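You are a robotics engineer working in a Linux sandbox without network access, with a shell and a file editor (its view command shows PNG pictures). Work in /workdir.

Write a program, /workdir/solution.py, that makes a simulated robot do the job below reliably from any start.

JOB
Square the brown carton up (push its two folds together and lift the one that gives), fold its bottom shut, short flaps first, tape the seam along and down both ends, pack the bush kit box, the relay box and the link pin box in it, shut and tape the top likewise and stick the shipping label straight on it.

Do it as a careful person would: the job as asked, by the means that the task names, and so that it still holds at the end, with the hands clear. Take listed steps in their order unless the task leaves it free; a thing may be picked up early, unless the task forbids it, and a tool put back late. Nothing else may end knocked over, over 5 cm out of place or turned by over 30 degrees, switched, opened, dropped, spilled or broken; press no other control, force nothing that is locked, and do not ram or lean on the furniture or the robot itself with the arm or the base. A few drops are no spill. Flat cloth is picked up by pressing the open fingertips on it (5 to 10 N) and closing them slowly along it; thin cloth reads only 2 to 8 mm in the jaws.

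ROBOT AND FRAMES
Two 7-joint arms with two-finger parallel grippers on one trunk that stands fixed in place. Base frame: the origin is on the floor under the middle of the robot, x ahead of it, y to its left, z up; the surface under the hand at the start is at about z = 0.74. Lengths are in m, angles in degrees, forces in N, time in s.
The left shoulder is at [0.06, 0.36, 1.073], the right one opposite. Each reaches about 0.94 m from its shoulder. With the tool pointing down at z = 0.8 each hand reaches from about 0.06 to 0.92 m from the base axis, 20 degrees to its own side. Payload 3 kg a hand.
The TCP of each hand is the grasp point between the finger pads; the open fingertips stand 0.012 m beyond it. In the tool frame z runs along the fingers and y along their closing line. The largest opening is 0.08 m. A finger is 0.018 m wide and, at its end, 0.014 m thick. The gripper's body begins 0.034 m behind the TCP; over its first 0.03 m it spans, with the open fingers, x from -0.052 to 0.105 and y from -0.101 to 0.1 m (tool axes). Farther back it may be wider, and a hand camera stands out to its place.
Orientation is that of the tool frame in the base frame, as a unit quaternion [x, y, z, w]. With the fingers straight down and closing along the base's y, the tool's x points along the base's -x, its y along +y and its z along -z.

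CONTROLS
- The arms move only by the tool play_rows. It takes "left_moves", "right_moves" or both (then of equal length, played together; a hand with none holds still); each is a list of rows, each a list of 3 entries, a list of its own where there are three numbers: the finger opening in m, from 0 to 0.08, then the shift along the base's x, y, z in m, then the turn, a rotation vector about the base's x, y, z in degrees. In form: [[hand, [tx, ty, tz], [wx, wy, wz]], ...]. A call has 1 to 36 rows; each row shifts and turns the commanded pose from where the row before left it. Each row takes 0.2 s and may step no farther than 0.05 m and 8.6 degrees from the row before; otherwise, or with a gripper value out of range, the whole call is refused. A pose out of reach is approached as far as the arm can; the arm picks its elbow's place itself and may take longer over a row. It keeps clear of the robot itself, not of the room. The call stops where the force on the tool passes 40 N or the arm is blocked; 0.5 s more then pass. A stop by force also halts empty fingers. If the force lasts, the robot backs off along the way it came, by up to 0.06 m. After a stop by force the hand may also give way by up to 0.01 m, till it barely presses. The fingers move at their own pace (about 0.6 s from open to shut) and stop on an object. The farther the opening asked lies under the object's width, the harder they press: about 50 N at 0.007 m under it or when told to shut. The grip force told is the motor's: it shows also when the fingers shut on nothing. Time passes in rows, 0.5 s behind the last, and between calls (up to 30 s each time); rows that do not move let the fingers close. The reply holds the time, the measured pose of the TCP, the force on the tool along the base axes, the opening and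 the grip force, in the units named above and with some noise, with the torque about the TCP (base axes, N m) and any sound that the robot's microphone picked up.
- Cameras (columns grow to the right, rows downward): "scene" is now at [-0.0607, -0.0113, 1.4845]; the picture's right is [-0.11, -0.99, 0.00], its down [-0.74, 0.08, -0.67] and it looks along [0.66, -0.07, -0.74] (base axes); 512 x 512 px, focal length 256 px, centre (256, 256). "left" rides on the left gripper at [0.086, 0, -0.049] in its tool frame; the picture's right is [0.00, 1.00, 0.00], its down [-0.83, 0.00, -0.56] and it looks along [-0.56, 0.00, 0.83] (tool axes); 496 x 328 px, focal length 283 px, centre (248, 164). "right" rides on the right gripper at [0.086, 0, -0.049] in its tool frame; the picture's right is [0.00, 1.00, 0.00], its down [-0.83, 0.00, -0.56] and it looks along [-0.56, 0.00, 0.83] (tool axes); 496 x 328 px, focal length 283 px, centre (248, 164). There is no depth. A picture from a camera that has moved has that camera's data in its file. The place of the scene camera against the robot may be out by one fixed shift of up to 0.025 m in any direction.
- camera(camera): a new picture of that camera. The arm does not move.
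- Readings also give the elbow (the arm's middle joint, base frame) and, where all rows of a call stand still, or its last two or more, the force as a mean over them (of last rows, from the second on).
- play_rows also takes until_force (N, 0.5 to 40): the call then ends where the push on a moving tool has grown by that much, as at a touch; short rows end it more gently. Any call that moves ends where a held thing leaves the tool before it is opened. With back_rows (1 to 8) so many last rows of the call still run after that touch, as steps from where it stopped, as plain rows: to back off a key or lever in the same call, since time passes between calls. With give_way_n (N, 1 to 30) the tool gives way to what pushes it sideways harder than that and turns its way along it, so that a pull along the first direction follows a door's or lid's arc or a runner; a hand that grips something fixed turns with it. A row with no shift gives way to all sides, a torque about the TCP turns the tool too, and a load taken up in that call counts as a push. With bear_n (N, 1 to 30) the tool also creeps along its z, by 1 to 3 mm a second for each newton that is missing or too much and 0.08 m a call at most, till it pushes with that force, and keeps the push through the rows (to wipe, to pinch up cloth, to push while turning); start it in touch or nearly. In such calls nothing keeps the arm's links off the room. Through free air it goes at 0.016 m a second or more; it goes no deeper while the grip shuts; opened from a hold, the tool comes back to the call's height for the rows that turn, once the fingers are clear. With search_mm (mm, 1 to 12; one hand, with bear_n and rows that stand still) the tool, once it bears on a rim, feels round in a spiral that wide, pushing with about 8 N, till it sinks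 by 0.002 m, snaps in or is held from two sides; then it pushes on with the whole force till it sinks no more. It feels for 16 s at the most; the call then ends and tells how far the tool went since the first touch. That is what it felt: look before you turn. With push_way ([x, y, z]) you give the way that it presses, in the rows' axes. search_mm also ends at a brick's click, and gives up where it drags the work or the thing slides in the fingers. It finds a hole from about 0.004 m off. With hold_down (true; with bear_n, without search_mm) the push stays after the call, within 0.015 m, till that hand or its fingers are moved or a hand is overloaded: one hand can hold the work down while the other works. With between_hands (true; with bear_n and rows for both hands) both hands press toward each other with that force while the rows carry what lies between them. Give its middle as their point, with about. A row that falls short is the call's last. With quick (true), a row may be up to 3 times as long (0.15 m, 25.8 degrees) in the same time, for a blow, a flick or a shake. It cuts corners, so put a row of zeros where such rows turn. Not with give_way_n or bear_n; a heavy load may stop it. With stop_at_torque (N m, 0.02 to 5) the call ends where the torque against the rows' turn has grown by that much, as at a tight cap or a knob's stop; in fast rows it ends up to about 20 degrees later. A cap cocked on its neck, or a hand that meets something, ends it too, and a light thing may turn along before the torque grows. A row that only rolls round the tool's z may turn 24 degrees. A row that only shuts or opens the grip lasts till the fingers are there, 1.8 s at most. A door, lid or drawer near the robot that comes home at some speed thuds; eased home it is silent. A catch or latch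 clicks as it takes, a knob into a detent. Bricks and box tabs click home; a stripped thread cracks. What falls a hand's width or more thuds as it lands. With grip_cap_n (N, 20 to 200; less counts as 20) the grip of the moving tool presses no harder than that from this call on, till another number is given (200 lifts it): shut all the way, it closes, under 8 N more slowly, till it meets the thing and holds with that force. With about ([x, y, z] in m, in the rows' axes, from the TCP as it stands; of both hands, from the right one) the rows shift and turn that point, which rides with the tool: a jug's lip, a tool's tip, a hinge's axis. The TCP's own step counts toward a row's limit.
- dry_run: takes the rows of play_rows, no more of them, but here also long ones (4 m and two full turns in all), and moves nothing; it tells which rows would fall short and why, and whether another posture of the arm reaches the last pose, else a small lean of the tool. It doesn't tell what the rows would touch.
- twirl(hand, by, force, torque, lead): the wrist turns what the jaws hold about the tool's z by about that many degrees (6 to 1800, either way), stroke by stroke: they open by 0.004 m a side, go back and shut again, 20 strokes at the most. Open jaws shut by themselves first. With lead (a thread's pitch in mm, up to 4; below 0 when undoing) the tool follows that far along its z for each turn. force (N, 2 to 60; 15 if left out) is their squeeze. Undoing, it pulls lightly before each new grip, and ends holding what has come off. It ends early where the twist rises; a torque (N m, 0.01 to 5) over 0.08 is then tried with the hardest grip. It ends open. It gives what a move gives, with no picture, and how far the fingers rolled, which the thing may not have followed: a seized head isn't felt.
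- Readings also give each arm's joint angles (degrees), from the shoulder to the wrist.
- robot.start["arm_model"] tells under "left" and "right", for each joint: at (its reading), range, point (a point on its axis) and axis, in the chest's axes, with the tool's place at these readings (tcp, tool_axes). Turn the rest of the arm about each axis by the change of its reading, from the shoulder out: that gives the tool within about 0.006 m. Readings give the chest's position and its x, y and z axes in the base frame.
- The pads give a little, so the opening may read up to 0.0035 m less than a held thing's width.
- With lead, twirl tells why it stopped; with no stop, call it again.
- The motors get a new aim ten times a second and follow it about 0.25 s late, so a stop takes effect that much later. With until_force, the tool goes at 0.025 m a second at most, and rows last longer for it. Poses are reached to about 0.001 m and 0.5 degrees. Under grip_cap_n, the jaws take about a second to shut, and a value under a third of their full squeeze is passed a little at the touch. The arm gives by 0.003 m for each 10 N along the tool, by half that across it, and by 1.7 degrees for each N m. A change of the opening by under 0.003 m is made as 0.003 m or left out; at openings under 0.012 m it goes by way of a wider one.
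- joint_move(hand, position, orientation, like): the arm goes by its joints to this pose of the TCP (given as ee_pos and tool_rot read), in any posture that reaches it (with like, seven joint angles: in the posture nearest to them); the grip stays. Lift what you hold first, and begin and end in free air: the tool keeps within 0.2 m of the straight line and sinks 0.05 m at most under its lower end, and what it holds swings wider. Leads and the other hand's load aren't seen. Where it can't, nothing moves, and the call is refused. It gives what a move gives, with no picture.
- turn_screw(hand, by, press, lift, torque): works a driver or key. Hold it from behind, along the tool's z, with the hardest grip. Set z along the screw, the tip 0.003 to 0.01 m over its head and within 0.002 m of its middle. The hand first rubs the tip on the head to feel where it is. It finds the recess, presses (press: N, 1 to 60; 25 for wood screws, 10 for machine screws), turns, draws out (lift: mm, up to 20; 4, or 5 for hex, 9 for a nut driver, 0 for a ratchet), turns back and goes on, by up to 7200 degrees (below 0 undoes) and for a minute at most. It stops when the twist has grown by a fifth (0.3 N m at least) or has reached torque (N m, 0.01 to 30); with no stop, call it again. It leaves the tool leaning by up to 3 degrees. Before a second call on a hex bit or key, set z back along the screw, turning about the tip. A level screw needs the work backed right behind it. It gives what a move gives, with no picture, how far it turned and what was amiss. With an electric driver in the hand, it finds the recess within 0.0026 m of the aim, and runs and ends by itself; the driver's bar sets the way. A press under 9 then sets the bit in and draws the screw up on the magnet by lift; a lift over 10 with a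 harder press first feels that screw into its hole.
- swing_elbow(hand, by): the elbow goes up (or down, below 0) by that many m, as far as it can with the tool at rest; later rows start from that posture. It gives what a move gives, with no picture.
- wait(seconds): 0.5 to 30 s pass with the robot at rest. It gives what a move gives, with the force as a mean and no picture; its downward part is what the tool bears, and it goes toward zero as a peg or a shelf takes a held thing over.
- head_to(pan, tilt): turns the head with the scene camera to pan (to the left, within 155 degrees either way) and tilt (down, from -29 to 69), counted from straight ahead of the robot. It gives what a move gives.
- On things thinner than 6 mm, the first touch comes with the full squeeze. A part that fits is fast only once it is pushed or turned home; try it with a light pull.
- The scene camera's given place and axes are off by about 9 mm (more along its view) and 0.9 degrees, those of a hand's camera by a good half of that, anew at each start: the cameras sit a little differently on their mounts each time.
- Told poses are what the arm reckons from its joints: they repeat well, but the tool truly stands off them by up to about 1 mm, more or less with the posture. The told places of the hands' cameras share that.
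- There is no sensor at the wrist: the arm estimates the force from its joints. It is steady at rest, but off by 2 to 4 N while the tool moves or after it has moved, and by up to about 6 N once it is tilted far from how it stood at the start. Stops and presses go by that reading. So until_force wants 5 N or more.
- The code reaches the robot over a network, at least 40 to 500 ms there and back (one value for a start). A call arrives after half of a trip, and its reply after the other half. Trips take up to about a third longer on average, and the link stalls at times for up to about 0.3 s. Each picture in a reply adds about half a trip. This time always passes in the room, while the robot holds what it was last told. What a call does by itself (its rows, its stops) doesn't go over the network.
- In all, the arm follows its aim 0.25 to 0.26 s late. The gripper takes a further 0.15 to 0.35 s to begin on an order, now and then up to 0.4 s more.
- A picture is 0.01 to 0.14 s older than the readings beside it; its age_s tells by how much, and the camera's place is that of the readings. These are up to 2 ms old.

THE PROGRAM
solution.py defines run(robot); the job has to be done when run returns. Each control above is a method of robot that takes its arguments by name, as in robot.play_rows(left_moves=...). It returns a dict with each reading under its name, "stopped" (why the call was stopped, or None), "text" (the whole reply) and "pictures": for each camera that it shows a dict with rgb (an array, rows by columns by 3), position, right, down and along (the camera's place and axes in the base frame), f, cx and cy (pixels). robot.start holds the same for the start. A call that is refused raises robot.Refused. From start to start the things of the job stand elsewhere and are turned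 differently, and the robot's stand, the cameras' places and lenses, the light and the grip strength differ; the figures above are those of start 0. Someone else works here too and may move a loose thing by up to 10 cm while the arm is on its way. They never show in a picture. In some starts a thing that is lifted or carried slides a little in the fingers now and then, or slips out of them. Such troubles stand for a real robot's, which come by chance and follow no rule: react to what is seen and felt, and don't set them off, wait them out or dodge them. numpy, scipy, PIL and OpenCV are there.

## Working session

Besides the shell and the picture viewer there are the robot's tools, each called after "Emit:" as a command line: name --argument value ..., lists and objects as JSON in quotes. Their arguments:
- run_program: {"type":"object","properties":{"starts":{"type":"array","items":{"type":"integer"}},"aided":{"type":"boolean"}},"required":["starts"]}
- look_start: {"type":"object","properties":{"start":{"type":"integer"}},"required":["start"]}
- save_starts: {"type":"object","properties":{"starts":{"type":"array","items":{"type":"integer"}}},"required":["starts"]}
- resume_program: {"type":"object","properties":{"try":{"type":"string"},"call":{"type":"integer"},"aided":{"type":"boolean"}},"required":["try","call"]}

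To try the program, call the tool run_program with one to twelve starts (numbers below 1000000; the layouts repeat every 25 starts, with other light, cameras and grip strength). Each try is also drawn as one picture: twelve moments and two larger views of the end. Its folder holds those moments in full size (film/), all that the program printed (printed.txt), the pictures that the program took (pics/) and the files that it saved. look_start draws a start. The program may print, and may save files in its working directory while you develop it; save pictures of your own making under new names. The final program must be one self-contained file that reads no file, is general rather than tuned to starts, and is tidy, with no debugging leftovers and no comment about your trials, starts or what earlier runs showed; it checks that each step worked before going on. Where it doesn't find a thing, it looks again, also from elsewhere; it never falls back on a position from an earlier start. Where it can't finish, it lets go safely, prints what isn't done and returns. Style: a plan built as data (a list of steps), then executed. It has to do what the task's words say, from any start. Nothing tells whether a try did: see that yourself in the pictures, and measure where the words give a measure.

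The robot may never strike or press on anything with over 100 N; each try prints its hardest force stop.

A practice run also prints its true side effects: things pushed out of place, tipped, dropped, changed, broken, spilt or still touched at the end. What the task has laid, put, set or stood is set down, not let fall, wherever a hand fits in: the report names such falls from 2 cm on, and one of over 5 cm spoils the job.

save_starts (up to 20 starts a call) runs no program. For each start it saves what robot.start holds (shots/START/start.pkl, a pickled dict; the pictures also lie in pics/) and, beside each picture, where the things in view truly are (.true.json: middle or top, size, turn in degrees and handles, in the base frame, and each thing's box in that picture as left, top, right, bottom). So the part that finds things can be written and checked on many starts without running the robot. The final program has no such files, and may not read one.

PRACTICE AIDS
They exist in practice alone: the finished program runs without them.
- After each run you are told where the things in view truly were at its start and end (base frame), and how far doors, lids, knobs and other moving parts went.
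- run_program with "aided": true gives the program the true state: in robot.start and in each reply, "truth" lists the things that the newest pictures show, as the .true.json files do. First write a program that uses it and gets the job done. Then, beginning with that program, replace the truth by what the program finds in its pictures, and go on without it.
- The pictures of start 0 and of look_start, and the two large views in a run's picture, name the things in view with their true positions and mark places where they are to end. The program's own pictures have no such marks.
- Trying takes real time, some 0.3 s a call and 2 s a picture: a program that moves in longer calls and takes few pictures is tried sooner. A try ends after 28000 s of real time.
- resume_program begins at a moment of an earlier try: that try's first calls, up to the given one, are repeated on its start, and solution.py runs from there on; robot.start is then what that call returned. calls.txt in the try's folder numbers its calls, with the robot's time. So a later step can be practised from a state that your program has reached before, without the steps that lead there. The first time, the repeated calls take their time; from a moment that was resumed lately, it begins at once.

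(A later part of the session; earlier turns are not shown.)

```bash
cd /workdir && cat main/b_vision.py
```

```text
# ---------------------------------------------------------------------------------------------
# The things of the job, as convex parts whose outline can be matched with a picture
# ---------------------------------------------------------------------------------------------

# Shares of red, green and blue, with the light balanced so that the table is grey.
GREY = np.full(3, 1 / 3)
COLOURS = {"grey": GREY, "beige": vec(0.379, 0.334, 0.287), "brown": vec(0.41, 0.335, 0.255),
           "orange": vec(0.5, 0.32, 0.18), "red": vec(0.58, 0.22, 0.2),
           "yellow": vec(0.47, 0.39, 0.14), "green": vec(0.26, 0.42, 0.32),
           "blue": vec(0.23, 0.3, 0.47)}

CARD = 0.0035
HALF_LENGTH, HALF_WIDTH = 0.11375, 0.0785
FLAP = 0.075
FEEDER_HEIGHT = 0.075
HALF_LABEL = (0.057, 0.038)
LABEL_PINCH = 0.025

# The ways in which each box can lie, upright first: its length, its width and its height.
BOXES = {"relay box": [(0.044, 0.05, 0.036), (0.044, 0.036, 0.05), (0.036, 0.05, 0.044)],
         "bush kit box": [(0.09, 0.052, 0.036), (0.09, 0.036, 0.052)],
         "link pin box": [(0.085, 0.036, 0.03), (0.085, 0.03, 0.036)]}

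# Where a rigid thing is: the middle of its foot, its heading, how far its nose dips and, for a
# box, its size as it lies.
Place = namedtuple("Place", "x y yaw z dip size", defaults=(TABLE, 0.0, None))

# The squared-up carton: its middle, the heading of its seam, the height of the long flaps'
# hinges, its shear, and how far each upper flap is folded in from upright.
Carton = namedtuple("Carton", "x y yaw z skew left right short", defaults=(0.0, 0.0, 0.0, 0.0))

# parts(place) lists convex parts; the thing looks the same after a turn by `period`. A camera
# aims `height` over its foot from `distance`. Its blocks are (x, y, half x, half y, height).
Thing = namedtuple("Thing", "colour parts period foot height distance blocks")


def middle(place, height=0.0):
    return vec(place.x, place.y, place.z + height)


def orientation(place):
    return turn(UP, place.yaw) @ turn(LEFT, place.dip)


def relative(pose, place):
    """A hand's pose in the frame of a thing."""
    return Pose((pose.p - middle(place)) @ orientation(place), orientation(place).T @ pose.R)


def absolute(hold, place):
    """The hand's pose that brings a thing, held like this, to a place."""
    return Pose(middle(place) + orientation(place) @ hold.p, orientation(place) @ hold.R)


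def slipped(hold, before, after):
    """The new hold on a thing that first seemed to be at one place and now at another."""
    return absolute(relative(hold, after), before)


def rigid(*parts):
    return lambda place: [middle(place) + part @ orientation(place).T for part in parts]


def flat_panels():
    """The upper faces of the flat carton's four walls and of their flaps."""
    panels = []
    for first, last, reach in (((-0.185, 0.0033), (0.035, 0.0033), 0.1268),
                               ((0.035, 0.0033), (0.185, 0.0085), 0.1252),
                               ((-0.035, 0.0098), (0.185, 0.0098), 0.1268),
                               ((-0.185, 0.0046), (-0.035, 0.0098), 0.1252)):
        for more, half in ((0.0015, 0.0505), (-0.0025, reach)):
            panels.append(np.array([(x + end * more, y, z) for y in (-half, half)
                                    for end, (x, z) in ((-1, first), (1, last))]))
    return panels


def box_parts(place):
    length, width, height = place.size
    corners = block((-length / 2, length / 2), (-width / 2, width / 2), (0.002, height - 0.0013))
    return rigid(corners)(place)


def carton_parts(carton):
    along = way(carton.yaw)
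    across = way(carton.yaw + 90 - carton.skew)
    hinges = [middle(carton) + along * HALF_LENGTH * a + across * HALF_WIDTH * b
              for a in (-1, 1) for b in (-1, 1)]
    parts = [np.array(hinges + [corner - UP * (carton.z - TABLE) for corner in hinges])]
    for outward, reach, span, drop, angle in (
            (across, HALF_WIDTH, along * (HALF_LENGTH - CARD), 0.0, carton.left),
            (-across, HALF_WIDTH, along * (HALF_LENGTH - CARD), 0.0, carton.right),
            (along, HALF_LENGTH, across * (HALF_WIDTH - CARD), CARD, carton.short),
            (-along, HALF_LENGTH, across * (HALF_WIDTH - CARD), CARD, carton.short)):
        hinge = middle(carton, -drop) + outward * (reach - CARD / 2)
        length = (UP * cos(angle) - outward * sin(angle)) * FLAP
        face = (UP * sin(angle) + outward * cos(angle)) * CARD / 2
        parts.append(hinge + block((-1, 1), (0, 1), (-1, 1)) @ np.array([span, length, face]))
    return parts


def hanging_label():
    """The label as it hangs from the fingers, counted from where their tips pinch it."""
    first, strips = -AHEAD * LABEL_PINCH, []
    for droop in (0, 10, 15):
        last = first + vec(cos(droop), 0, -sin(droop)) * HALF_LABEL[0] * 2 / 3
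        strips.append(np.array([end + LEFT * HALF_LABEL[1] * side
                                for end in (first, last) for side in (-1, 1)]))
        first = last
    return strips


GUN_HANDLE = block((-0.1503, -0.0229), (-0.027, -0.006), (0.015, 0.0416))
GUN_HUB = np.array([vec(0.0363, 0.0099, 0.0533) + way(k) * 0.036 for k in range(0, 360, 15)])
GUN_GRIP = vec(-0.06, -0.0165, 0.032)
GUN_ROLLER = vec(0.141, -0.048, 0.029)

THINGS = {
    "flat carton": Thing("brown", rigid(*flat_panels()), 180, TABLE, 0.01, 0.5,
                         [(0, 0, 0.188, 0.127, 0.013)]),
    "carton": Thing("brown", carton_parts, 180, None, -0.04, 0.46, []),
    "tape gun": Thing("red", rigid(GUN_HANDLE, GUN_HUB), 360, TABLE, 0.045, 0.32,
                      [(-0.087, -0.0165, 0.066, 0.012, 0.044), (0.036, 0.008, 0.055, 0.055, 0.058),
                       (0.11, -0.035, 0.044, 0.028, 0.058)]),
    "label": Thing("white", rigid(block((-0.057, 0.057), (-0.038, 0.038), (0,))), 180,
                   TABLE + FEEDER_HEIGHT, 0.0, 0.24,
                   [(0.027, 0, 0.06, 0.059, FEEDER_HEIGHT), (0, 0, *HALF_LABEL, FEEDER_HEIGHT)]),
    "held label": Thing("white", rigid(*hanging_label()), 180, None, 0.0, 0.33, []),
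    "relay box": Thing("yellow", box_parts, 180, TABLE, 0.02, 0.24, []),
    "bush kit box": Thing("blue", box_parts, 180, TABLE, 0.02, 0.24, []),
    "link pin box": Thing("green", box_parts, 180, TABLE, 0.02, 0.24, []),
}


# ---------------------------------------------------------------------------------------------
# Vision
# ---------------------------------------------------------------------------------------------

class Camera:
    """What is learnt about one camera: how it really sits, and how it sees the table's grey."""

    def __init__(self, name):
        self.name = name
        self.mount = np.zeros(6)
        self.doubt = np.repeat((0.018, 0.014) if name == "scene" else (0.005, 0.008), 3)
        self.table = None


class View:
    """One picture, with the geometry that ties it to the base frame."""

    def __init__(self, camera, picture, opening=None):
        self.camera = camera
        self.position = np.array(picture["position"], float)
        self.axes = np.column_stack([picture[key] for key in ("right", "down", "along")])
        self.focal = picture["f"]
        self.centre = vec(picture["cx"], picture["cy"]) - 0.5
        rgb = cv2.GaussianBlur(np.asarray(picture["rgb"], np.float32), (0, 0), 0.7)
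        self.size = rgb.shape[:2]
        self.free = np.ones(self.size, bool) if opening is None else ~self.fingers(opening)
        if camera.table is None:
            camera.table = self.table_colour(rgb)
        self.rgb = rgb / camera.table
        self.chroma = (self.rgb + 0.04) / (self.rgb.sum(2, keepdims=True) + 0.12)

    def fingers(self, opening):
        """The pixels that the camera's own hand may cover."""
        lean = turn(LEFT, -CAMERA_LEAN) @ axes(LEFT, UP)
        covered = np.zeros(self.size, np.uint8)
        for side in (-1, 1):
            finger = np.vstack([
                block((-0.014, 0.014), (opening / 2 - 0.005, opening / 2 + 0.02), (0.017,)),
                block((-0.017, 0.017), (opening / 2 - 0.005, opening / 2 + 0.04), (-0.034,))])
            local = (finger * vec(1, side, 1) - CAMERA_AT) @ lean
            pixels = self.centre + self.focal * local[:, :2] / local[:, 2:]
            cv2.fillConvexPoly(covered, cv2.convexHull(pixels.round().astype(np.int32)), 1)
        return cv2.dilate(covered, np.ones((15, 15), np.uint8)) > 0

    def table_colour(self, rgb):
        """The commonest colour on the table top, apart from the warm ones."""
        spots = block(np.arange(0.58, 0.93, 0.015), np.arange(-0.5, 0.5, 0.015), (TABLE,))
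        samples = self.sample(rgb, spots)[self.shows(self.project(spots))]
        samples = samples[samples[:, 2] > 0.87 * samples[:, 0]]
        require(len(samples) > 30, f"the {self.camera.name} camera does not show the table")
        tints = np.log(samples + 5)
        tints -= 0.8 * tints.mean(1, keepdims=True)
        alike = np.linalg.norm(tints[:, None] - tints, axis=2) < 0.07
        return np.median(samples[alike[alike.sum(1).argmax()]], axis=0)

    def project(self, points, mount=None):
        mount = self.camera.mount if mount is None else mount
        local = (points - self.position) @ self.axes - mount[:3]
        local = local + np.cross(local, mount[3:])
        return self.centre + self.focal * local[:, :2] / np.maximum(local[:, 2:], 0.02)

    def ground(self, pixel, height):
        """The point at this height that a pixel shows."""
        mount = self.camera.mount
        local = np.r_[(pixel - self.centre) / self.focal, 1]
        ray = self.axes @ (local - np.cross(local, mount[3:]))
        origin = self.position + self.axes @ mount[:3]
        return origin + ray * (height - origin[2]) / min(ray[2], -0.05)

    def shows(self, pixels, border=3):
        """Which pixels lie in the picture and clear of the fingers."""
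        columns, rows = pixels.round().astype(int).T
        inside = ((columns >= border) & (columns < self.size[1] - border)
                  & (rows >= border) & (rows < self.size[0] - border))
        return inside & self.free[rows * inside, columns * inside]

    def sample(self, image, points):
        columns, rows = self.project(points).round().astype(int).T
        return image[np.clip(rows, 0, self.size[0] - 1), np.clip(columns, 0, self.size[1] - 1)]

    def mask(self, *colours):
        """The pixels that are closer to one of these colours than to any other."""
        if colours == ("white",):
            return (self.rgb.min(2) > 1.35) & self.free
        distances = [np.linalg.norm(self.chroma - value, axis=2) for value in COLOURS.values()]
        wanted = [list(COLOURS).index(colour) for colour in colours]
        return np.isin(np.argmin(distances, axis=0), wanted) & self.free

    def likeness(self, colour):
        """A picture that is about 1 on this colour and 0 round it, and the same times brightness."""
        if colour == "white":
            return np.float32(np.dstack([self.rgb[..., 2] / 1.6] * 2))
        if colour == "red":
            hue = np.clip((self.chroma[..., 0] - self.chroma[..., 1]) / 0.33, 0, 1.2)
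        else:
            line = COLOURS[colour] - GREY
            along = (self.chroma - GREY) @ line / (line @ line)
            aside = np.linalg.norm(self.chroma - GREY - along[..., None] * line, axis=2)
            penalty = np.maximum(aside / np.linalg.norm(line) - 0.45, 0)
            hue = np.clip(np.clip(along, 0, 1.2) - 2 * penalty, 0, None)
        return np.float32(np.dstack([hue, hue * self.rgb.mean(2)]))

    def cover(self, parts):
        """The pixels that the parts would cover."""
        covered = np.zeros(self.size, np.uint8)
        for part in parts:
            corners = np.clip(self.project(part) * 16, -1e5, 1e5).round().astype(np.int32)
            cv2.fillConvexPoly(covered, cv2.convexHull(corners), 1, shift=4)
        return covered > 0

    def outline(self, parts):
        """Visible points of the parts' joint outline: weights on their corners, and normals."""
        pixels = self.project(np.vstack(parts))
        weights, normals, first = [], [], 0
        for part in parts:
            own = pixels[first:first + len(part)]
            hull = first + cv2.convexHull(np.float32(own), returnPoints=False)[:, 0]
            for a, b in zip(hull, np.roll(hull, -1)):
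                edge = pixels[b] - pixels[a]
                length = np.linalg.norm(edge)
                count = int(min(length / 3 + 0.5, 120))
                for share in (np.arange(count) + 0.5) / max(count, 1):
                    weights.append(np.zeros(len(pixels)))
                    weights[-1][[a, b]] = 1 - share, share
                    normals.append(vec(edge[1], -edge[0]) / length)
            first += len(part)
        weights, normals = np.reshape(weights, (-1, len(pixels))), np.reshape(normals, (-1, 2))
        points = weights @ pixels
        keep = self.shows(points, 5)
        columns, rows = ((points + 2.5 * normals) * keep[:, None]).round().astype(int).T
        keep &= ~self.cover(parts)[rows, columns]
        return weights[keep], normals[keep]


def edge_offsets(likeness, points, normals, reach):
    """How far out along each normal the colour ends, and whether it clearly does."""
    steps = np.arange(-reach - 2, reach + 2.01, 0.5)
    lines = points[:, None] + normals[:, None] * steps[:, None]
    beside = normals[:, None, ::-1] * (1, -1)
    samples = sum(cv2.remap(likeness, np.float32(lines + beside * shift), None, cv2.INTER_LINEAR,
                            borderMode=cv2.BORDER_REPLICATE) for shift in (-1, 0, 1)) / 3
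    hue, amount = samples[..., 0], samples[..., 1]
    drop = hue[:, :-8] - hue[:, 8:]
    slope = np.maximum(amount[:, 3:-5] - amount[:, 5:-3], 0)
    steps = steps[4:-4]
    best = np.argmax(drop * np.exp(-0.5 * (steps / reach) ** 2), axis=1)
    near = slope ** 2 * (abs(steps - steps[best, None]) <= 2)
    return near @ steps / (near.sum(1) + 1e-9), drop[np.arange(len(best)), best] > 0.25


def fit(views, thing, guess, doubt, calibrate=False, reaches=(18, 12, 8, 5, 4, 3, 3)):
    """Move the thing's model until its outline lies on the colour edges in all the views.

    `doubt` gives the spread of each free entry of the guess. With `calibrate` the cameras'
    mounts are fitted too. Gives the result and the share of the outline that was matched.
    """
    cameras = list(dict.fromkeys(view.camera for view in views)) if calibrate else []
    spread = np.concatenate([list(doubt.values())] + [camera.doubt for camera in cameras])
    prior = np.concatenate([[getattr(guess, key) for key in doubt], np.zeros(6 * len(cameras))])
    values = np.concatenate([prior[:len(doubt)]] + [camera.mount for camera in cameras])
    likenesses = [view.likeness(thing.colour) for view in views]

    def unpack(values):
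        mounts = dict(zip(cameras, values[len(doubt):].reshape(-1, 6)))
        return guess._replace(**dict(zip(doubt, values))), mounts

    def corners(values):
        place, mounts = unpack(values)
        points = np.vstack(thing.parts(place))
        return [view.project(points, mounts.get(view.camera)) for view in views]

    share = 0.0
    for reach in reaches:
        parts, now = thing.parts(unpack(values)[0]), corners(values)
        nudged = [corners(values + 0.01 * nudge) for nudge in np.diag(spread)]
        slopes, misses, total = [], [], 0
        for index, view in enumerate(views):
            weights, normals = view.outline(parts)
            if len(weights):
                offsets, clear = edge_offsets(likenesses[index], weights @ now[index], normals,
                                              reach)
                moves = [(weights @ (moved[index] - now[index]) * normals).sum(1) * 100
                         for moved in nudged]
                slopes.append(np.transpose(moves)[clear])
                misses.append(offsets[clear])
                total += len(weights)
        if total < 20:
            return guess, 0.0
        slopes, misses, change = np.vstack(slopes), np.concatenate(misses), np.zeros(len(values))
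        for scale in (reach, reach / 2, reach / 4):
            trust = 0.2 / (1 + ((misses - slopes @ change) / scale) ** 2)
            change = np.linalg.solve(slopes.T * trust @ slopes + np.eye(len(values)),
                                     slopes.T * trust @ misses + (prior - values) / spread)
        values = values + change * spread
        share = np.sum(abs(misses - slopes @ change) < 1.5) / total
        for camera, mount in unpack(values)[1].items():
            camera.mount = mount
    return unpack(values)[0], share


def centroid(mask):
    moments = cv2.moments(np.uint8(mask), True)
    return vec(moments["m10"], moments["m01"]) / max(moments["m00"], 1)


def blobs(mask, join):
    """The patches of a mask, largest first; pieces less than `join` pixels apart count as one."""
    mask = np.uint8(cv2.blur(np.float32(mask), (3, 3)) > 0.4)
    size = 2 * int(join / 2) + 1
    labels = cv2.connectedComponents(cv2.dilate(mask, np.ones((size, size), np.uint8)))[1] * mask
    areas = np.bincount(labels.ravel())[1:]
    return [labels == index + 1 for index in np.argsort(-areas)[:20] if areas[index] >= 15]


def filled(blob):
    """A patch with its print and other gaps filled in."""
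    hull = cv2.convexHull(cv2.findNonZero(np.uint8(blob)))
    return cv2.fillConvexPoly(np.zeros(blob.shape, np.uint8), hull, 1) > 0


def sketch(view, name, guess, allowed):
    """Roughly where the thing is, from the patch of its colour that its shape covers best.

    Only places that `allowed(x, y)` accepts count. Gives None where no patch fits.
    """
    thing = THINGS[name]
    height = guess.z + thing.height
    scale = view.focal / np.linalg.norm(view.ground(view.centre, height) - view.position)
    best, best_overlap = None, 0.5
    for blob in blobs(view.mask(thing.colour), scale * (0.06 if name == "tape gun" else 0.008)):
        blob = blob if name == "tape gun" else filled(blob) & view.free
        spot = view.ground(centroid(blob), height)
        if not allowed(*spot[:2]):
            continue
        place = guess._replace(x=spot[0], y=spot[1])
        for yaw in np.arange(0, thing.period, 10.0):
            place = place._replace(yaw=yaw)
            for _ in range(2):
                cover = view.cover(thing.parts(place)) & view.free
                shift = (spot - view.ground(centroid(cover), height)) * cover.any()
                place = place._replace(x=place.x + shift[0], y=place.y + shift[1])
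            cover = view.cover(thing.parts(place)) & view.free
            overlap = np.sum(cover & blob) / np.sum(cover | blob)
            if overlap > best_overlap:
                best, best_overlap = place, overlap
            if overlap < 0.15 and thing.period == 180:
                break
    return best


def placings(views, carton):
    """The two places round about where the carton's corners fall best on its colour."""
    corners = np.vstack(carton_parts(carton._replace(x=0, y=0, yaw=0)))
    corners += 0.1 * (corners.mean(0) - corners)
    masks = [cv2.blur(np.float32(view.mask("brown", "orange")), (7, 7)) for view in views]
    offsets = np.arange(-0.165, 0.17, 0.015)
    spots = block(carton.x + offsets, carton.y + offsets, (0,))
    found = []
    for yaw in carton.yaw + np.arange(-90, 90, 10):
        points = np.vstack(spots[:, None] + corners @ turn(UP, yaw).T)
        hits = sum(view.sample(mask, points) for view, mask in zip(views, masks))
        scores = hits.reshape(len(spots), -1).mean(1)
        x, y, _ = spots[scores.argmax()]
        found.append((scores.max(), carton._replace(x=x, y=y, yaw=yaw)))
    return [place for _, place in sorted(found)[-2:]]


def table_edges(view):
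    """The table's near edge (x) and its left and right edges (y), from the head camera."""
    xs, ys = np.arange(0.4, 1.1, 0.005), np.arange(-0.9, 0.9, 0.005)
    spots = block(xs, ys, (TABLE,))
    shade = view.sample(view.rgb.mean(2), spots).reshape(len(ys), len(xs))
    tint = view.sample(np.linalg.norm(view.chroma - GREY, axis=2), spots).reshape(shade.shape)
    step = np.median((shade[:, 4:] - shade[:, :-4])[abs(ys) < 0.5], axis=0)
    near = xs[2 + np.argmax(step * (xs[2:-2] < 0.66))]
    unlike = np.maximum(abs(np.log(shade + 0.01)) / 0.35, tint / 0.03) > 1
    off_table = unlike[:, (xs > near + 0.02) & (xs < near + 0.5)].mean(1)
    edges = []
    for side in (1, -1):
        outward, flags = ys[::side] * side, off_table[::side]
        jump = [flags[i:i + 8].mean() - flags[i - 12:i].mean() if 0.45 < y < 0.85 else -1
                for i, y in enumerate(outward)]
        edges.append(side * outward[np.argmax(jump)])
    return near, edges[0], edges[1]


def board_foot(view):
    """Where the leaflet's board meets the table; it faces against the place's heading."""
    xs, ys = np.arange(0.82, 1.25, 0.005), np.arange(-0.55, 0.55, 0.005)
    white = view.sample(view.rgb.min(2), block(xs, ys, (TABLE,))).reshape(len(ys), len(xs)) > 1.25
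    patches = [patch for patch in blobs(white, 3) if patch.any(1).sum() > 45]
    if not patches:
        return None
    rows = patches[0].any(1)
    front = np.column_stack([xs[patches[0][rows].argmax(1)], ys[rows], TABLE + 0 * ys[rows]])
    on_line = max((abs((front - point) @ way(yaw)) < 0.008
                   for point in front[::4] for yaw in range(-30, 31, 2)), key=np.sum)
    x, y, _ = front[on_line].T
    slope, offset = np.polyfit(y, x, 1)
    centre = (y[0] + y[-1]) / 2
    return Place(offset + slope * centre, centre, -np.degrees(np.arctan(slope)))
```

```bash
cd /workdir && cat main/c_scene.py main/d_poses.py
```

```text
# ---------------------------------------------------------------------------------------------
# Finding things
# ---------------------------------------------------------------------------------------------

CARTON_DOUBT = dict(x=0.03, y=0.03, yaw=15, skew=6, left=20, right=20, short=20)

# The ways in which the left, the right and the short flaps may stand.
FLAP_STATES = [(0, 0, 0), (-40, -40, 0), (0, 0, 50), (40, 0, 85), (0, 40, 85), (42, 42, 85),
               (90, 90, 90)]

# How far each thing may slide and turn in the fingers.
SLIPS = {"held label": dict(x=0.01, y=0.01, z=0.002, yaw=10, dip=2),
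         "tape gun": dict(y=0.002, z=0.005, yaw=2, dip=6),
         **dict.fromkeys(BOXES, dict(x=0.01, y=0.002, z=0.005, dip=6))}


def vantage(target, side, distance, slant=32):
    """The hand pose whose camera sees the target from that side, `slant` off the vertical."""
    R = tool(side + 180, slant - 32)
    eye = target + distance * (way(side) * sin(slant) + UP * cos(slant))
    return Pose(eye - R @ CAMERA_AT, R, WIDE_OPEN)


def blocks_of(name, place):
    blocks = THINGS[name].blocks
    if name in BOXES:
        blocks = [(0, 0, place.size[0] / 2, place.size[1] / 2, place.size[2])]
    elif name == "carton":
        spread = FLAP * sin(max(-place.left, -place.right, 0))
        upright = FLAP * cos(np.clip(min(place.left, place.right, place.short), 0, 85))
        blocks = [(0, 0, HALF_LENGTH, HALF_WIDTH + spread, place.z + upright - TABLE)]
    return [Obstacle(*(middle(place) + way(place.yaw) * x + way(place.yaw + 90) * y)[:2],
                     place.yaw, half_x, half_y, TABLE + height)
            for x, y, half_x, half_y, height in blocks]


def rim_of(name, place):
    """Points round the foot of a thing."""
    ring = np.array([(a, b, 0) for a, b, _ in block(*[np.linspace(-1, 1, 9)] * 2, (0,))
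                     if max(abs(a), abs(b)) == 1])
    return np.vstack([vec(item.x, item.y, TABLE)
                      + ring * (item.half_x, item.half_y, 0) @ turn(UP, item.yaw).T
                      for item in blocks_of(name, place)])


def scrape(name, place, goal, obstacles):
    """How far a thing that slides to the goal would run into the obstacles."""
    rims = np.linspace(rim_of(name, place), rim_of(name, goal), 5)
    return max(min(gap(rims[0], obstacles), 0.005) - gap(np.vstack(rims), obstacles), 0)


def label_place(carton):
    """Where the label belongs: along the left half of the top."""
    x, y, z = middle(carton, 0.001) + way(carton.yaw + 90) * 0.036
    return Place(x, y, carton.yaw, z)


class Scene:
    """Looks for the things on the table and keeps track of where they are."""

    def __init__(self, arms):
        self.arms = arms
        self.cameras = {name: Camera(name) for name in ("scene",) + HANDS}
        self.places = {}
        self.carton = None
        self.near, self.left, self.right = 0.5, 0.5, -0.5
        self.board = Place(1.1, 0, 0)

    def snap(self, name):
        picture = self.arms.call("camera", camera=name)["pictures"][name]
        opening = self.arms.opening(name) if name in HANDS else None
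        return View(self.cameras[name], picture, opening)

    def overview(self):
        self.arms.rest(*HANDS)
        return self.snap("scene")

    def view_of(self, hand, target, side, distance, slant=32):
        """A picture of the target, from as near to the given place as the hand can safely get."""
        obstacles = self.obstacles()
        for farther in (0, 0.06, 0.12, 0.2):
            for heading, more in ((side, 0), (side, 12), (side, 24), (180, 0), (180, 24)):
                pose = vantage(target, heading, distance + farther, slant + more)
                if clearance([pose], obstacles) > 0.012 and self.arms.can_reach(hand, pose):
                    self.arms.reach(hand, pose)
                    return self.snap(hand)
        raise Trouble(f"the {hand} hand finds no place to look from")

    def on_table(self, x, y, margin=0.0):
        return self.near + margin < x < 1.1 and self.right + margin < y < self.left - margin

    def obstacles(self, *ignored):
        """The leaflet's board, the room to both sides of the table, and the things on it."""
        board = self.board
        found = [Obstacle(*(middle(board) + way(board.yaw) * (0.1 + 0.4 * height))[:2], board.yaw,
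                          0.1, 0.225, TABLE + height + 0.04) for height in np.arange(0, 0.26, 0.04)]
        found += [Obstacle(0.7, y, 0, 1, 0.1, 2) for y in (self.left + 0.28, self.right - 0.28)]
        for name, place in {**self.places, "carton": self.carton}.items():
            if place and name not in ignored:
                found += blocks_of(name, place)
        return found

    def spot(self, name, view, around=None, size=None):
        """Where the thing seems to be in one picture, or None."""
        def allowed(x, y):
            close = around is None or np.hypot(x - around.x, y - around.y) < 0.16
            return close and self.on_table(x, y, -0.03)

        size = size or BOXES.get(name, [None])[0]
        place = sketch(view, name, Place(0, 0, 0, THINGS[name].foot, 0, size), allowed)
        usual = -90 if name == "flat carton" else 0
        return place and place._replace(yaw=wrap(place.yaw, THINGS[name].period, usual))

    def search(self, name):
        """Find a thing roughly: with the head camera, or else from over parts of the table."""
        place = self.spot(name, self.overview())
        for hand in HANDS:
            for y in (0.1, 0.35, 0.55):
                if place is None:
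                    target = vec(0.76, y * SIDE[hand], TABLE)
                    place = self.spot(name, self.view_of(hand, target, 180, 0.48))
            self.arms.rest(hand)
        require(place is not None, f"the {name} is not to be seen")
        return place

    def locate(self, name):
        """Where the thing was last seen; it is searched for if it has been lost."""
        if name not in self.places:
            self.places[name] = self.search(name)
        return self.places[name]

    def measure(self, name, view, around):
        """The thing's place in one close picture, whichever way it lies, or None."""
        best, best_share = None, 0.5
        for size in BOXES.get(name, [None]):
            guess = best_share < 0.9 and self.spot(name, view, around, size)
            if guess:
                place, share = fit([view], THINGS[name], guess, dict(x=0.02, y=0.02, yaw=15))
                if share > best_share:
                    best, best_share = place, share + 0.1
        return best

    def inspect(self, name, hand, side=180):
        """Measure a thing from close by; look elsewhere if it is no longer where it was."""
        thing = THINGS[name]
        for aside, slant in ((0, 32), (0, 44), (40, 22), (-40, 32), (0, 32)):
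            known = self.places.pop(name, None) or self.search(name)
            away = middle(known) - middle(self.carton or known)
            if name in BOXES and 0 < np.hypot(*away[:2]) < 0.3:
                side = np.degrees(np.arctan2(away[1], away[0]))
            view = self.view_of(hand, middle(known, thing.height), side + aside, thing.distance,
                                slant)
            place = self.measure(name, view, known)
            if place:
                self.places[name] = place
                if np.hypot(place.x - known.x, place.y - known.y) < 0.04:
                    return place
        raise Trouble(f"the {name} cannot be made out")

    def in_fingers(self, name, hand, hold, size=None, view=None):
        """Where a held thing seems to be, counted from where it would be with this hold on it."""
        view, now = view or self.snap(hand), self.arms.measured(hand)
        back = hold.R @ now.R.T
        view.position, view.axes = hold.p + back @ (view.position - now.p), back @ view.axes
        place, share = fit([view], THINGS[name], Place(0, 0, 0, 0, 0, size), SLIPS[name],
                           reaches=(40, 25, 15, 8, 5, 4, 3))
        require(share > 0.3, f"the {name} does not sit in the fingers as it should")
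        return place

    def in_carton(self, name, hand):
        """Whether a box is to be seen in the open carton, from any of three sides."""
        carton = self.carton
        floor = block((-0.11, 0.11), (-0.075, 0.075), (-0.09, -0.03)) @ turn(UP, carton.yaw).T
        for side in (180, 90 * SIDE[hand], 135 * SIDE[hand]):
            view = self.view_of(hand, middle(carton, -0.06), side, 0.36, 22)
            seen = view.mask(THINGS[name].colour) & view.cover([middle(carton) + floor])
            if seen.sum() > 200:
                return True
        return False

    def tape_shows(self, view, points):
        """Whether tape lies on the carton at these points, with bare card to both sides."""
        warmth = view.chroma[..., 0] - view.chroma[..., 2]
        aside = way(self.carton.yaw + 90) * 0.042
        on, left, right = (view.sample(warmth, points + aside * side) for side in (0, 1, -1))
        return np.median(on - (left + right) / 2) > 0.025

    def inspect_tape(self):
        """Check that the tape runs along the seam and down both ends."""
        carton = self.carton
        for hand, end in (("left", 1), ("right", -1)):
            self.arms.rest(other(hand))
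            edge = middle(carton) + way(carton.yaw) * HALF_LENGTH * end
            side = carton.yaw + (62 if hand == "left" else -160)
            view = self.view_of(hand, edge - UP * 0.02, side, 0.27, 50)
            require((view.position - edge) @ way(carton.yaw) * end > 0.03, "an end is out of sight")
            for first, last in ((edge - UP * 0.03, edge - UP * 0.045), (edge, middle(carton))):
                require(self.tape_shows(view, np.linspace(first, last, 30)), "some tape is missing")

    def label_on_carton(self):
        """The label's place on the carton's top, or None if it is not there."""
        guess = label_place(self.carton)
        view = self.view_of("left", middle(guess), 120, 0.26)
        label, share = fit([view], THINGS["label"], guess, dict(x=0.02, y=0.02, yaw=10),
                           reaches=(30, 20, 12, 8, 5, 3))
        return label if share > 0.4 else None

    def inspect_carton(self, **expected):
        """Measure the squared-up carton and its flaps from both sides, however it stands."""
        thing = THINGS["carton"]
        guess = self.carton = self.carton._replace(**expected)
        for side, farther in ((125, 0.0), (150, 0.06), (105, 0.03)):
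            sides = {"left": side, "right": wrap(guess.yaw, 180, 45) / 2 - side}
            self.arms.rise(*HANDS)
            views = [self.view_of(hand, middle(guess, thing.height), sides[hand],
                                  thing.distance + farther, 36) for hand in HANDS]
            carton, share = fit(views, thing, guess, CARTON_DOUBT)
            for flaps in [guess[5:]] + FLAP_STATES if share < 0.64 else []:
                for place in placings(views, Carton(*guess[:4], 0, *flaps)):
                    place, matched = fit(views, thing, place, CARTON_DOUBT)
                    if matched > share + 0.05:
                        carton, share = place, matched
            if share > 0.52:
                self.carton = carton
                return carton
        raise Trouble("the carton cannot be made out")

    def calibrate(self):
        """Learn how the three cameras sit, from the flat carton's outline in several pictures."""
        name, doubt = "flat carton", dict(x=0.05, y=0.05, yaw=15)
        flat = self.search(name)
        views = [self.snap("scene")]
        views += [self.view_of(hand, middle(flat), 90 * SIDE[hand], 0.52) for hand in HANDS]
        flat, share = fit(views, THINGS[name], self.spot(name, views[1]) or flat, doubt, True)
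        require(share > 0.6, "the flat carton's outline is unclear")
        for hand in reversed(HANDS):
            self.arms.rest(other(hand))
            corner = middle(flat) - way(flat.yaw) * 0.15 * SIDE[hand] - way(flat.yaw + 90) * 0.09
            views += [self.view_of(hand, corner, side * SIDE[hand], 0.24) for side in (180, 20)]
        flat, share = fit(views, THINGS[name], flat, doubt, True)
        require(share > 0.75, "the flat carton's outline is unclear")
        self.places[name] = flat

    def survey(self):
        """Find the table's edges, the leaflet's board and all the things of the job."""
        self.arms.call("head_to", pan=0, tilt=42)
        self.calibrate()
        view = self.overview()
        self.near, self.left, self.right = table_edges(view)
        self.board = board_foot(view) or self.board
        for name in (*BOXES, "tape gun", "label"):
            place = self.spot(name, view) or self.search(name)
            doubt = dict(x=0.005, y=0.005, yaw=8)
            self.places[name] = fit([view], THINGS[name], place, doubt, reaches=(3, 2))[0]
        for name, hand in (("label", "right"), ("tape gun", "left")):
            self.inspect(name, hand)
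            self.arms.rest(hand)


# ---------------------------------------------------------------------------------------------
# Hand poses for the work on the carton
# ---------------------------------------------------------------------------------------------

# The height of the upper long flaps' hinges while the carton stands upside down, and upright.
HINGES = {"bottom": TABLE + 0.1775, "top": TABLE + 0.1035}

# The height at which the hands hold the carton when it first stands.
STANDING = TABLE + 0.133

# The seam's heading for taping and labelling, at which both arms reach well.
TAPING = 25.0

# Joint angles near those that each kind of work needs.
POSTURES = {
    "end on": {"left": (2, 10, -9, 111, 73, 96, -93), "right": (5, 10, -2, 112, 77, 88, -91)},
    "long flaps": {"left": (-12, 16, 26, 123, 60, 45, -124), "right": (20, 45, 0, 70, 30, 70, -60)},
    "turning": {"left": (20, 25, -10, 115, 80, 45, -120), "right": (10, 55, 5, 60, 40, 80, -110)},
    "holding": {"right": (0, 55, 48, 72, -45, 50, 25)},
    "label": {"left": (10, 48, 10, 78, 20, 70, -125), "right": (10, 45, 0, 85, 115, 30, -15)},
}

# Stages of opening the flat carton: the angle between its two lower walls, how far the longer
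# one is lifted, the squeeze, the left and right tool's tilt, and how far the push has moved
# from the fingers' sides to their tips. The carton is sheared past square, as it springs back.
OPENING = [(2, 0, -15, 0, 0, 0), (2, 0, 6, 0, 0, 0), (2, 0, 28, 0, 0, 0), (6, 0, 28, 0, 0, 0),
           (12, 0, 20, 0, 0, 0), (25, 0, 12, 0, 0, 0), (40, 6, 9, 3, 3, 0), (55, 16, 8, 8, 10, 0),
           (70, 27, 7, 12, 16, 0), (90, 34, 7, 20, 22, 0), (105, 39, 7, 32, 32, 0),
           (120, 42, 7, 48, 48, 0.3), (135, 43, 8, 65, 65, 0.7), (135, 43, 12, 80, 80, 1)]


def opening_pose(flat, hand, stage):
    """Fingers on one fold of the flat carton, pushing it toward the other fold."""
    angle, lift, squeeze, left_tilt, right_tilt, tips = stage
    along = way(flat.yaw)
    knee = middle(flat, 0.003) + along * 0.035 - way(flat.yaw + 90) * 0.008
    short = along * cos(angle - lift) + UP * sin(angle - lift)
    left = knee + 0.22 * (UP * sin(lift) - along * cos(lift)) + 0.006 * tips * short
    right = knee + (0.15 - 0.006 * tips) * short
    push = unit(right - left) * squeeze / 1700
    if hand == "left":
        fold, R, depth = left + push, tool(flat.yaw, left_tilt), 0.0105
    else:
        fold, R, depth = right - push, tool(flat.yaw + 180, right_tilt), 0.0052
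    return Pose(fold + R @ vec(0.009 * (1 - tips), 0, -depth * (1 - tips) - 0.014 * tips), R, 0.04)


def standing_pose(flat, hand, point, roll, apart=0.0):
    """The hand while the opened carton is carried to a point and rolled onto its top flaps."""
    left, right = (opening_pose(flat, side, OPENING[-1]).p for side in HANDS)
    frame = turn(UP, (-90 - flat.yaw) * roll / 90) @ turn(way(flat.yaw), -roll)
    offset = ((left - right) / 2 - way(flat.yaw) * apart) * SIDE[hand]
    R = tool(flat.yaw + 90 - 90 * SIDE[hand], 80 + 10 * min(roll / 45, 1))
    return Pose(point + frame @ offset, frame @ R, 0.04)


def end_on_pose(carton, hand, lower, upper, depth):
    """Fingers that reach in over one end of a carton whose seam runs from right to left.

    The two fingers are given as (inward, upward) from the hinge of the near long flap.
    """
    inward, across = -SIDE[hand] * way(carton.yaw), way(carton.yaw - 90)
    pointing = inward * cos(15) - UP * sin(15)
    hinge = (middle(carton) - way(carton.yaw - 90 - carton.skew) * 0.0755
             + inward * (depth - 0.11))
    first, second = (hinge + across * a + UP * b + inward * (b - lower[1]) * sin(15) / cos(15)
                     for a, b in (lower, upper))
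    R = axes(unit(np.cross(first - second, pointing)) * SIDE[hand], pointing)
    opening = np.clip(np.linalg.norm(second - first) - FINGER_THICKNESS, 0, WIDE_OPEN)
    return Pose((first + second) / 2 - R[:, 2] * 0.006, R, opening)


def flap_pose(carton, hand, angle, radius=0.06, tilt=55, inside=False):
    """Fingertips on the hand's long flap, with that flap folded in by `angle` from upright."""
    heading = carton.yaw - 90 * SIDE[hand]
    inward = way(heading)
    normal = (UP * sin(angle) - inward * cos(angle)) * (-1 if inside else 1)
    point = (middle(carton) - inward * 0.076 + normal * 0.002
             + (inward * sin(angle) + UP * cos(angle)) * radius)
    return fingertips_at(point, tool(heading, tilt), 0.06 if inside else WIDE_OPEN, normal)


def bracing_pose(carton, back=0.0):
    """The left hand astride its edge of the carton: one finger on the flap, one at the wall."""
    inward = way(carton.yaw - 90)
    on_flap, at_wall = (middle(carton, up) - inward * (0.0765 - across)
                        for across, up in ((0.044, 0.008), (-0.004, -0.025)))
    R = axes(-way(carton.yaw), np.cross(way(carton.yaw), unit(on_flap - at_wall)))
    return fingertips_at((on_flap + at_wall) / 2 - R[:, 2] * back, R,
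                         np.linalg.norm(on_flap - at_wall))


def pinching_pose(carton, hand, flap):
    """Fingers astride the middle of the left or the right long flap, which stands upright."""
    outward = way(carton.yaw + 90 * SIDE[flap] - carton.skew)
    return Pose(middle(carton, 0.054) + outward * 0.0765, tool(carton.yaw, 0, SIDE[hand]))


def on_top(carton, along, across=0.0, height=0.0):
    """A point over the shut flaps, counted from the middle of the seam."""
    return middle(carton, 0.001 + height) + way(carton.yaw) * along + way(carton.yaw + 90) * across


def pressing_pose(point, heading, tilt, grip):
    return fingertips_at(point, tool(heading, tilt), grip, UP)


# The right hand presses both long flaps down and turns aside to make room for the gun:
# its heading from the seam's, its tilt, its height over the shut flaps and its opening.
HOLDING = [(0, 20, 0.075, 0.08), (0, 20, 0.03, 0.08), (0, 20, 0.015, 0.06), (0, 20, 0.005, 0.04),
           (0, 20, -0.002, 0.025), (30, 25, -0.002, 0.025), (55, 28, -0.002, 0.04),
           (76, 30, -0.002, 0.06), (76, 45, -0.003, 0.06), (72, 45, -0.005, 0.054)]

# The way of the gun's roller: along the seam, over the shut flaps, and the gun's lean. Each part
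# but the first begins where the roller has felt its way onto a face of the carton.
STROKE = {
    "approach": [(-0.155, -0.041, -15), (-0.134, -0.041, -15)],
    "near end": [(-0.116, -0.041, -15), (-0.116, -0.004, -15), (-0.115, 0.006, -15),
                 (-0.112, 0.014, -15), (-0.108, 0.026, -15), (-0.1, 0.026, -15), (-0.1, 0.02, -15)],
    "onto the top": [(-0.1, 0.0115, -15), (-0.085, 0.012, -15)],
    "seam": [(-0.03, 0.0125, 0), (0.03, 0.0125, 15), (0.08, 0.011, 35)],
    "round the edge": [(0.11, 0.009, 50), (0.125, 0.009, 50), (0.136, 0.002, 50),
                       (0.138, -0.008, 50), (0.133, -0.009, 50)],
    "far end": [(0.119, -0.009, 50), (0.118, -0.038, 50)],
    "cutting": [(0.1195, -0.038, 42), (0.1205, -0.036, 39), (0.1215, -0.032, 36),
                (0.122, -0.028, 33)],
    "away": [(0.15, -0.034, 38), (0.155, 0.04, 30)],
}
GUN_HOLD = Pose(GUN_GRIP, tool(0))


def taping_pose(carton, along, height, lean, across=0.0, hold=GUN_HOLD):
    """The hand that holds the gun with its roller there, leaning forward by `lean`."""
    gun = axes(-UP * cos(lean) - way(carton.yaw) * sin(lean), way(carton.yaw + 90))
    return Pose(on_top(carton, along, across, height) + gun @ (hold.p - GUN_ROLLER), gun @ hold.R)


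def clamping_pose(hand, point, yaw, roll, tilt, press):
    """Fingertips on one long wall, opposite those of the other hand, rolled about their line."""
    frame = turn(UP, yaw) @ turn(LEFT, roll)
    R = tool(-90 * SIDE[hand], 90 - tilt)
    wall = HALF_WIDTH - press + FINGER_HALF_WIDTH * abs(sin(tilt))
    return Pose(point + frame @ (LEFT * SIDE[hand] * wall - R[:, 2] * FINGER_TIP), frame @ R, 0.07)


# The fingertips as they pinch the label and draw it off: along it from its free end, over it,
# and their opening.
DRAWING = [(0, 0.05, 0.06), (0, 0.011, 0.06), (0.028, 0.011, 0.06), (0.012, 0.028, 0),
           (-0.01, 0.06, 0), (-0.02, 0.13, 0)]

# The held end of the label on its way down: along its place, over it, and the fingers' pitch.
LAYING = [(0.008, 0.085, 48), (0.006, 0.073, 48), (-0.006, 0.061, 50), (-0.015, 0.05, 52),
          (-0.022, 0.038, 55), (-0.027, 0.026, 56)]


def label_hold(label):
    """Fingers that pinch the label's end aslant from the right, to keep clear of the carton."""
    slant = np.clip(42 - 0.35 * label.yaw, 35, 53)
    return fingertips_at(-AHEAD * FINGER_HALF_WIDTH * sin(slant), axes(way(slant + 90), way(slant)))


def label_pose(place, hold, along, height, pitch):
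    """The hand that holds the label's end there, pointing down along it."""
    x, y, z = middle(place, height) + way(place.yaw) * along
    return absolute(hold, Place(x, y, place.yaw, z, pitch))


def drawing_poses(label):
    hold = label_hold(label)
    return [label_pose(label, hold, along - HALF_LABEL[0], height, 45)._replace(grip=grip)
            for along, height, grip in DRAWING]


def dabbing_pose(place, along, height, heading=180, tilt=10):
    return pressing_pose(middle(place, height) + way(place.yaw) * along, place.yaw + heading, tilt,
                         0.025)


def standing_poses(x, y):
    """The poses that come closest to other things, when the carton is first stood at this place."""
    return [standing_pose(Place(x, y, -90), hand, vec(x, y, STANDING), 90, 0.075) for hand in HANDS]


def closing_poses(x, y):
    """The same for folding and taping it."""
    taping, end_on = (Carton(x, y, yaw, HINGES["top"]) for yaw in (TAPING, 90))
    poses = [taping_pose(taping, 0.14, -0.04, lean)._replace(grip=0.02) for lean in (50, 30)]
    poses += [flap_pose(taping, "right", 0, 0.004, 40), flap_pose(taping, "right", -25),
              bracing_pose(taping)]
    for hand in HANDS:
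        poses += [end_on_pose(end_on, hand, (0.058, 0.02), (-0.006, 0.06), -0.05),
                  end_on_pose(end_on, hand, (0.058, 0.005), (-0.023, 0.052), 0.024),
                  clamping_pose(hand, vec(x - 0.04, y, TABLE + 0.15), TAPING, 0, 12, -0.03)]
    return poses


def packing_poses(x, y):
    """The same for setting it down right way up, and packing it."""
    return [pose for hand in HANDS for pose in (
        clamping_pose(hand, vec(x + 0.045, y, TABLE + 0.085), 0, 180, -14, -0.03),
        flap_pose(Carton(x, y, 0, HINGES["top"]), hand, -68, 0.078, 42))]


# How a box is held: the camera's heading from the box's own, how far the fingers swing toward
# the camera and sideways, how far along the box they are and how deep their tips reach.
Grasp = namedtuple("Grasp", "side tilt roll shift depth")


def box_pose(place, grasp):
    length, width, height = place.size
    heading, skew = place.yaw + grasp.side, wrap(grasp.side, 90)
    span = width if abs(wrap(grasp.side, 180)) < 45 else length
    R = turn(way(heading), grasp.roll) @ tool(heading, grasp.tilt, 1)
    point = middle(place, height + FINGER_TIP - grasp.depth) + way(heading - skew) * grasp.shift
    return Pose(point, R, min(span + 0.022 + 0.03 * abs(sin(skew)), WIDE_OPEN))


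def box_grasps(place, hand):
    """The ways to take a box, each with a measure of how awkward it is; the plainest first."""
    length = place.size[0]
    found = []
    for side, skew, tilt, roll, shift, depth in block(
            range(0, 360, 90 if length < 0.06 else 180), (0, -25, 25), (0, -20, 20, -35, 35, 48),
            (0, -15, 15), (0, -0.2, 0.2, -0.33, 0.33), (0.022, 0.016)):
        swing = abs(wrap(SIDE[hand] * (place.yaw + side + skew) - 115))
        if swing < 150 and abs(shift) * length < length / 2 - 0.012:
            cost = (swing / 60 + side % 180 / 30 + abs(skew) / 6 + abs(tilt) / 15 + abs(roll) / 4
                    + abs(shift) * 6 - depth * 200)
            found.append((cost, Grasp(side + skew, tilt, roll, shift * length, depth)))
    return sorted(found)
```

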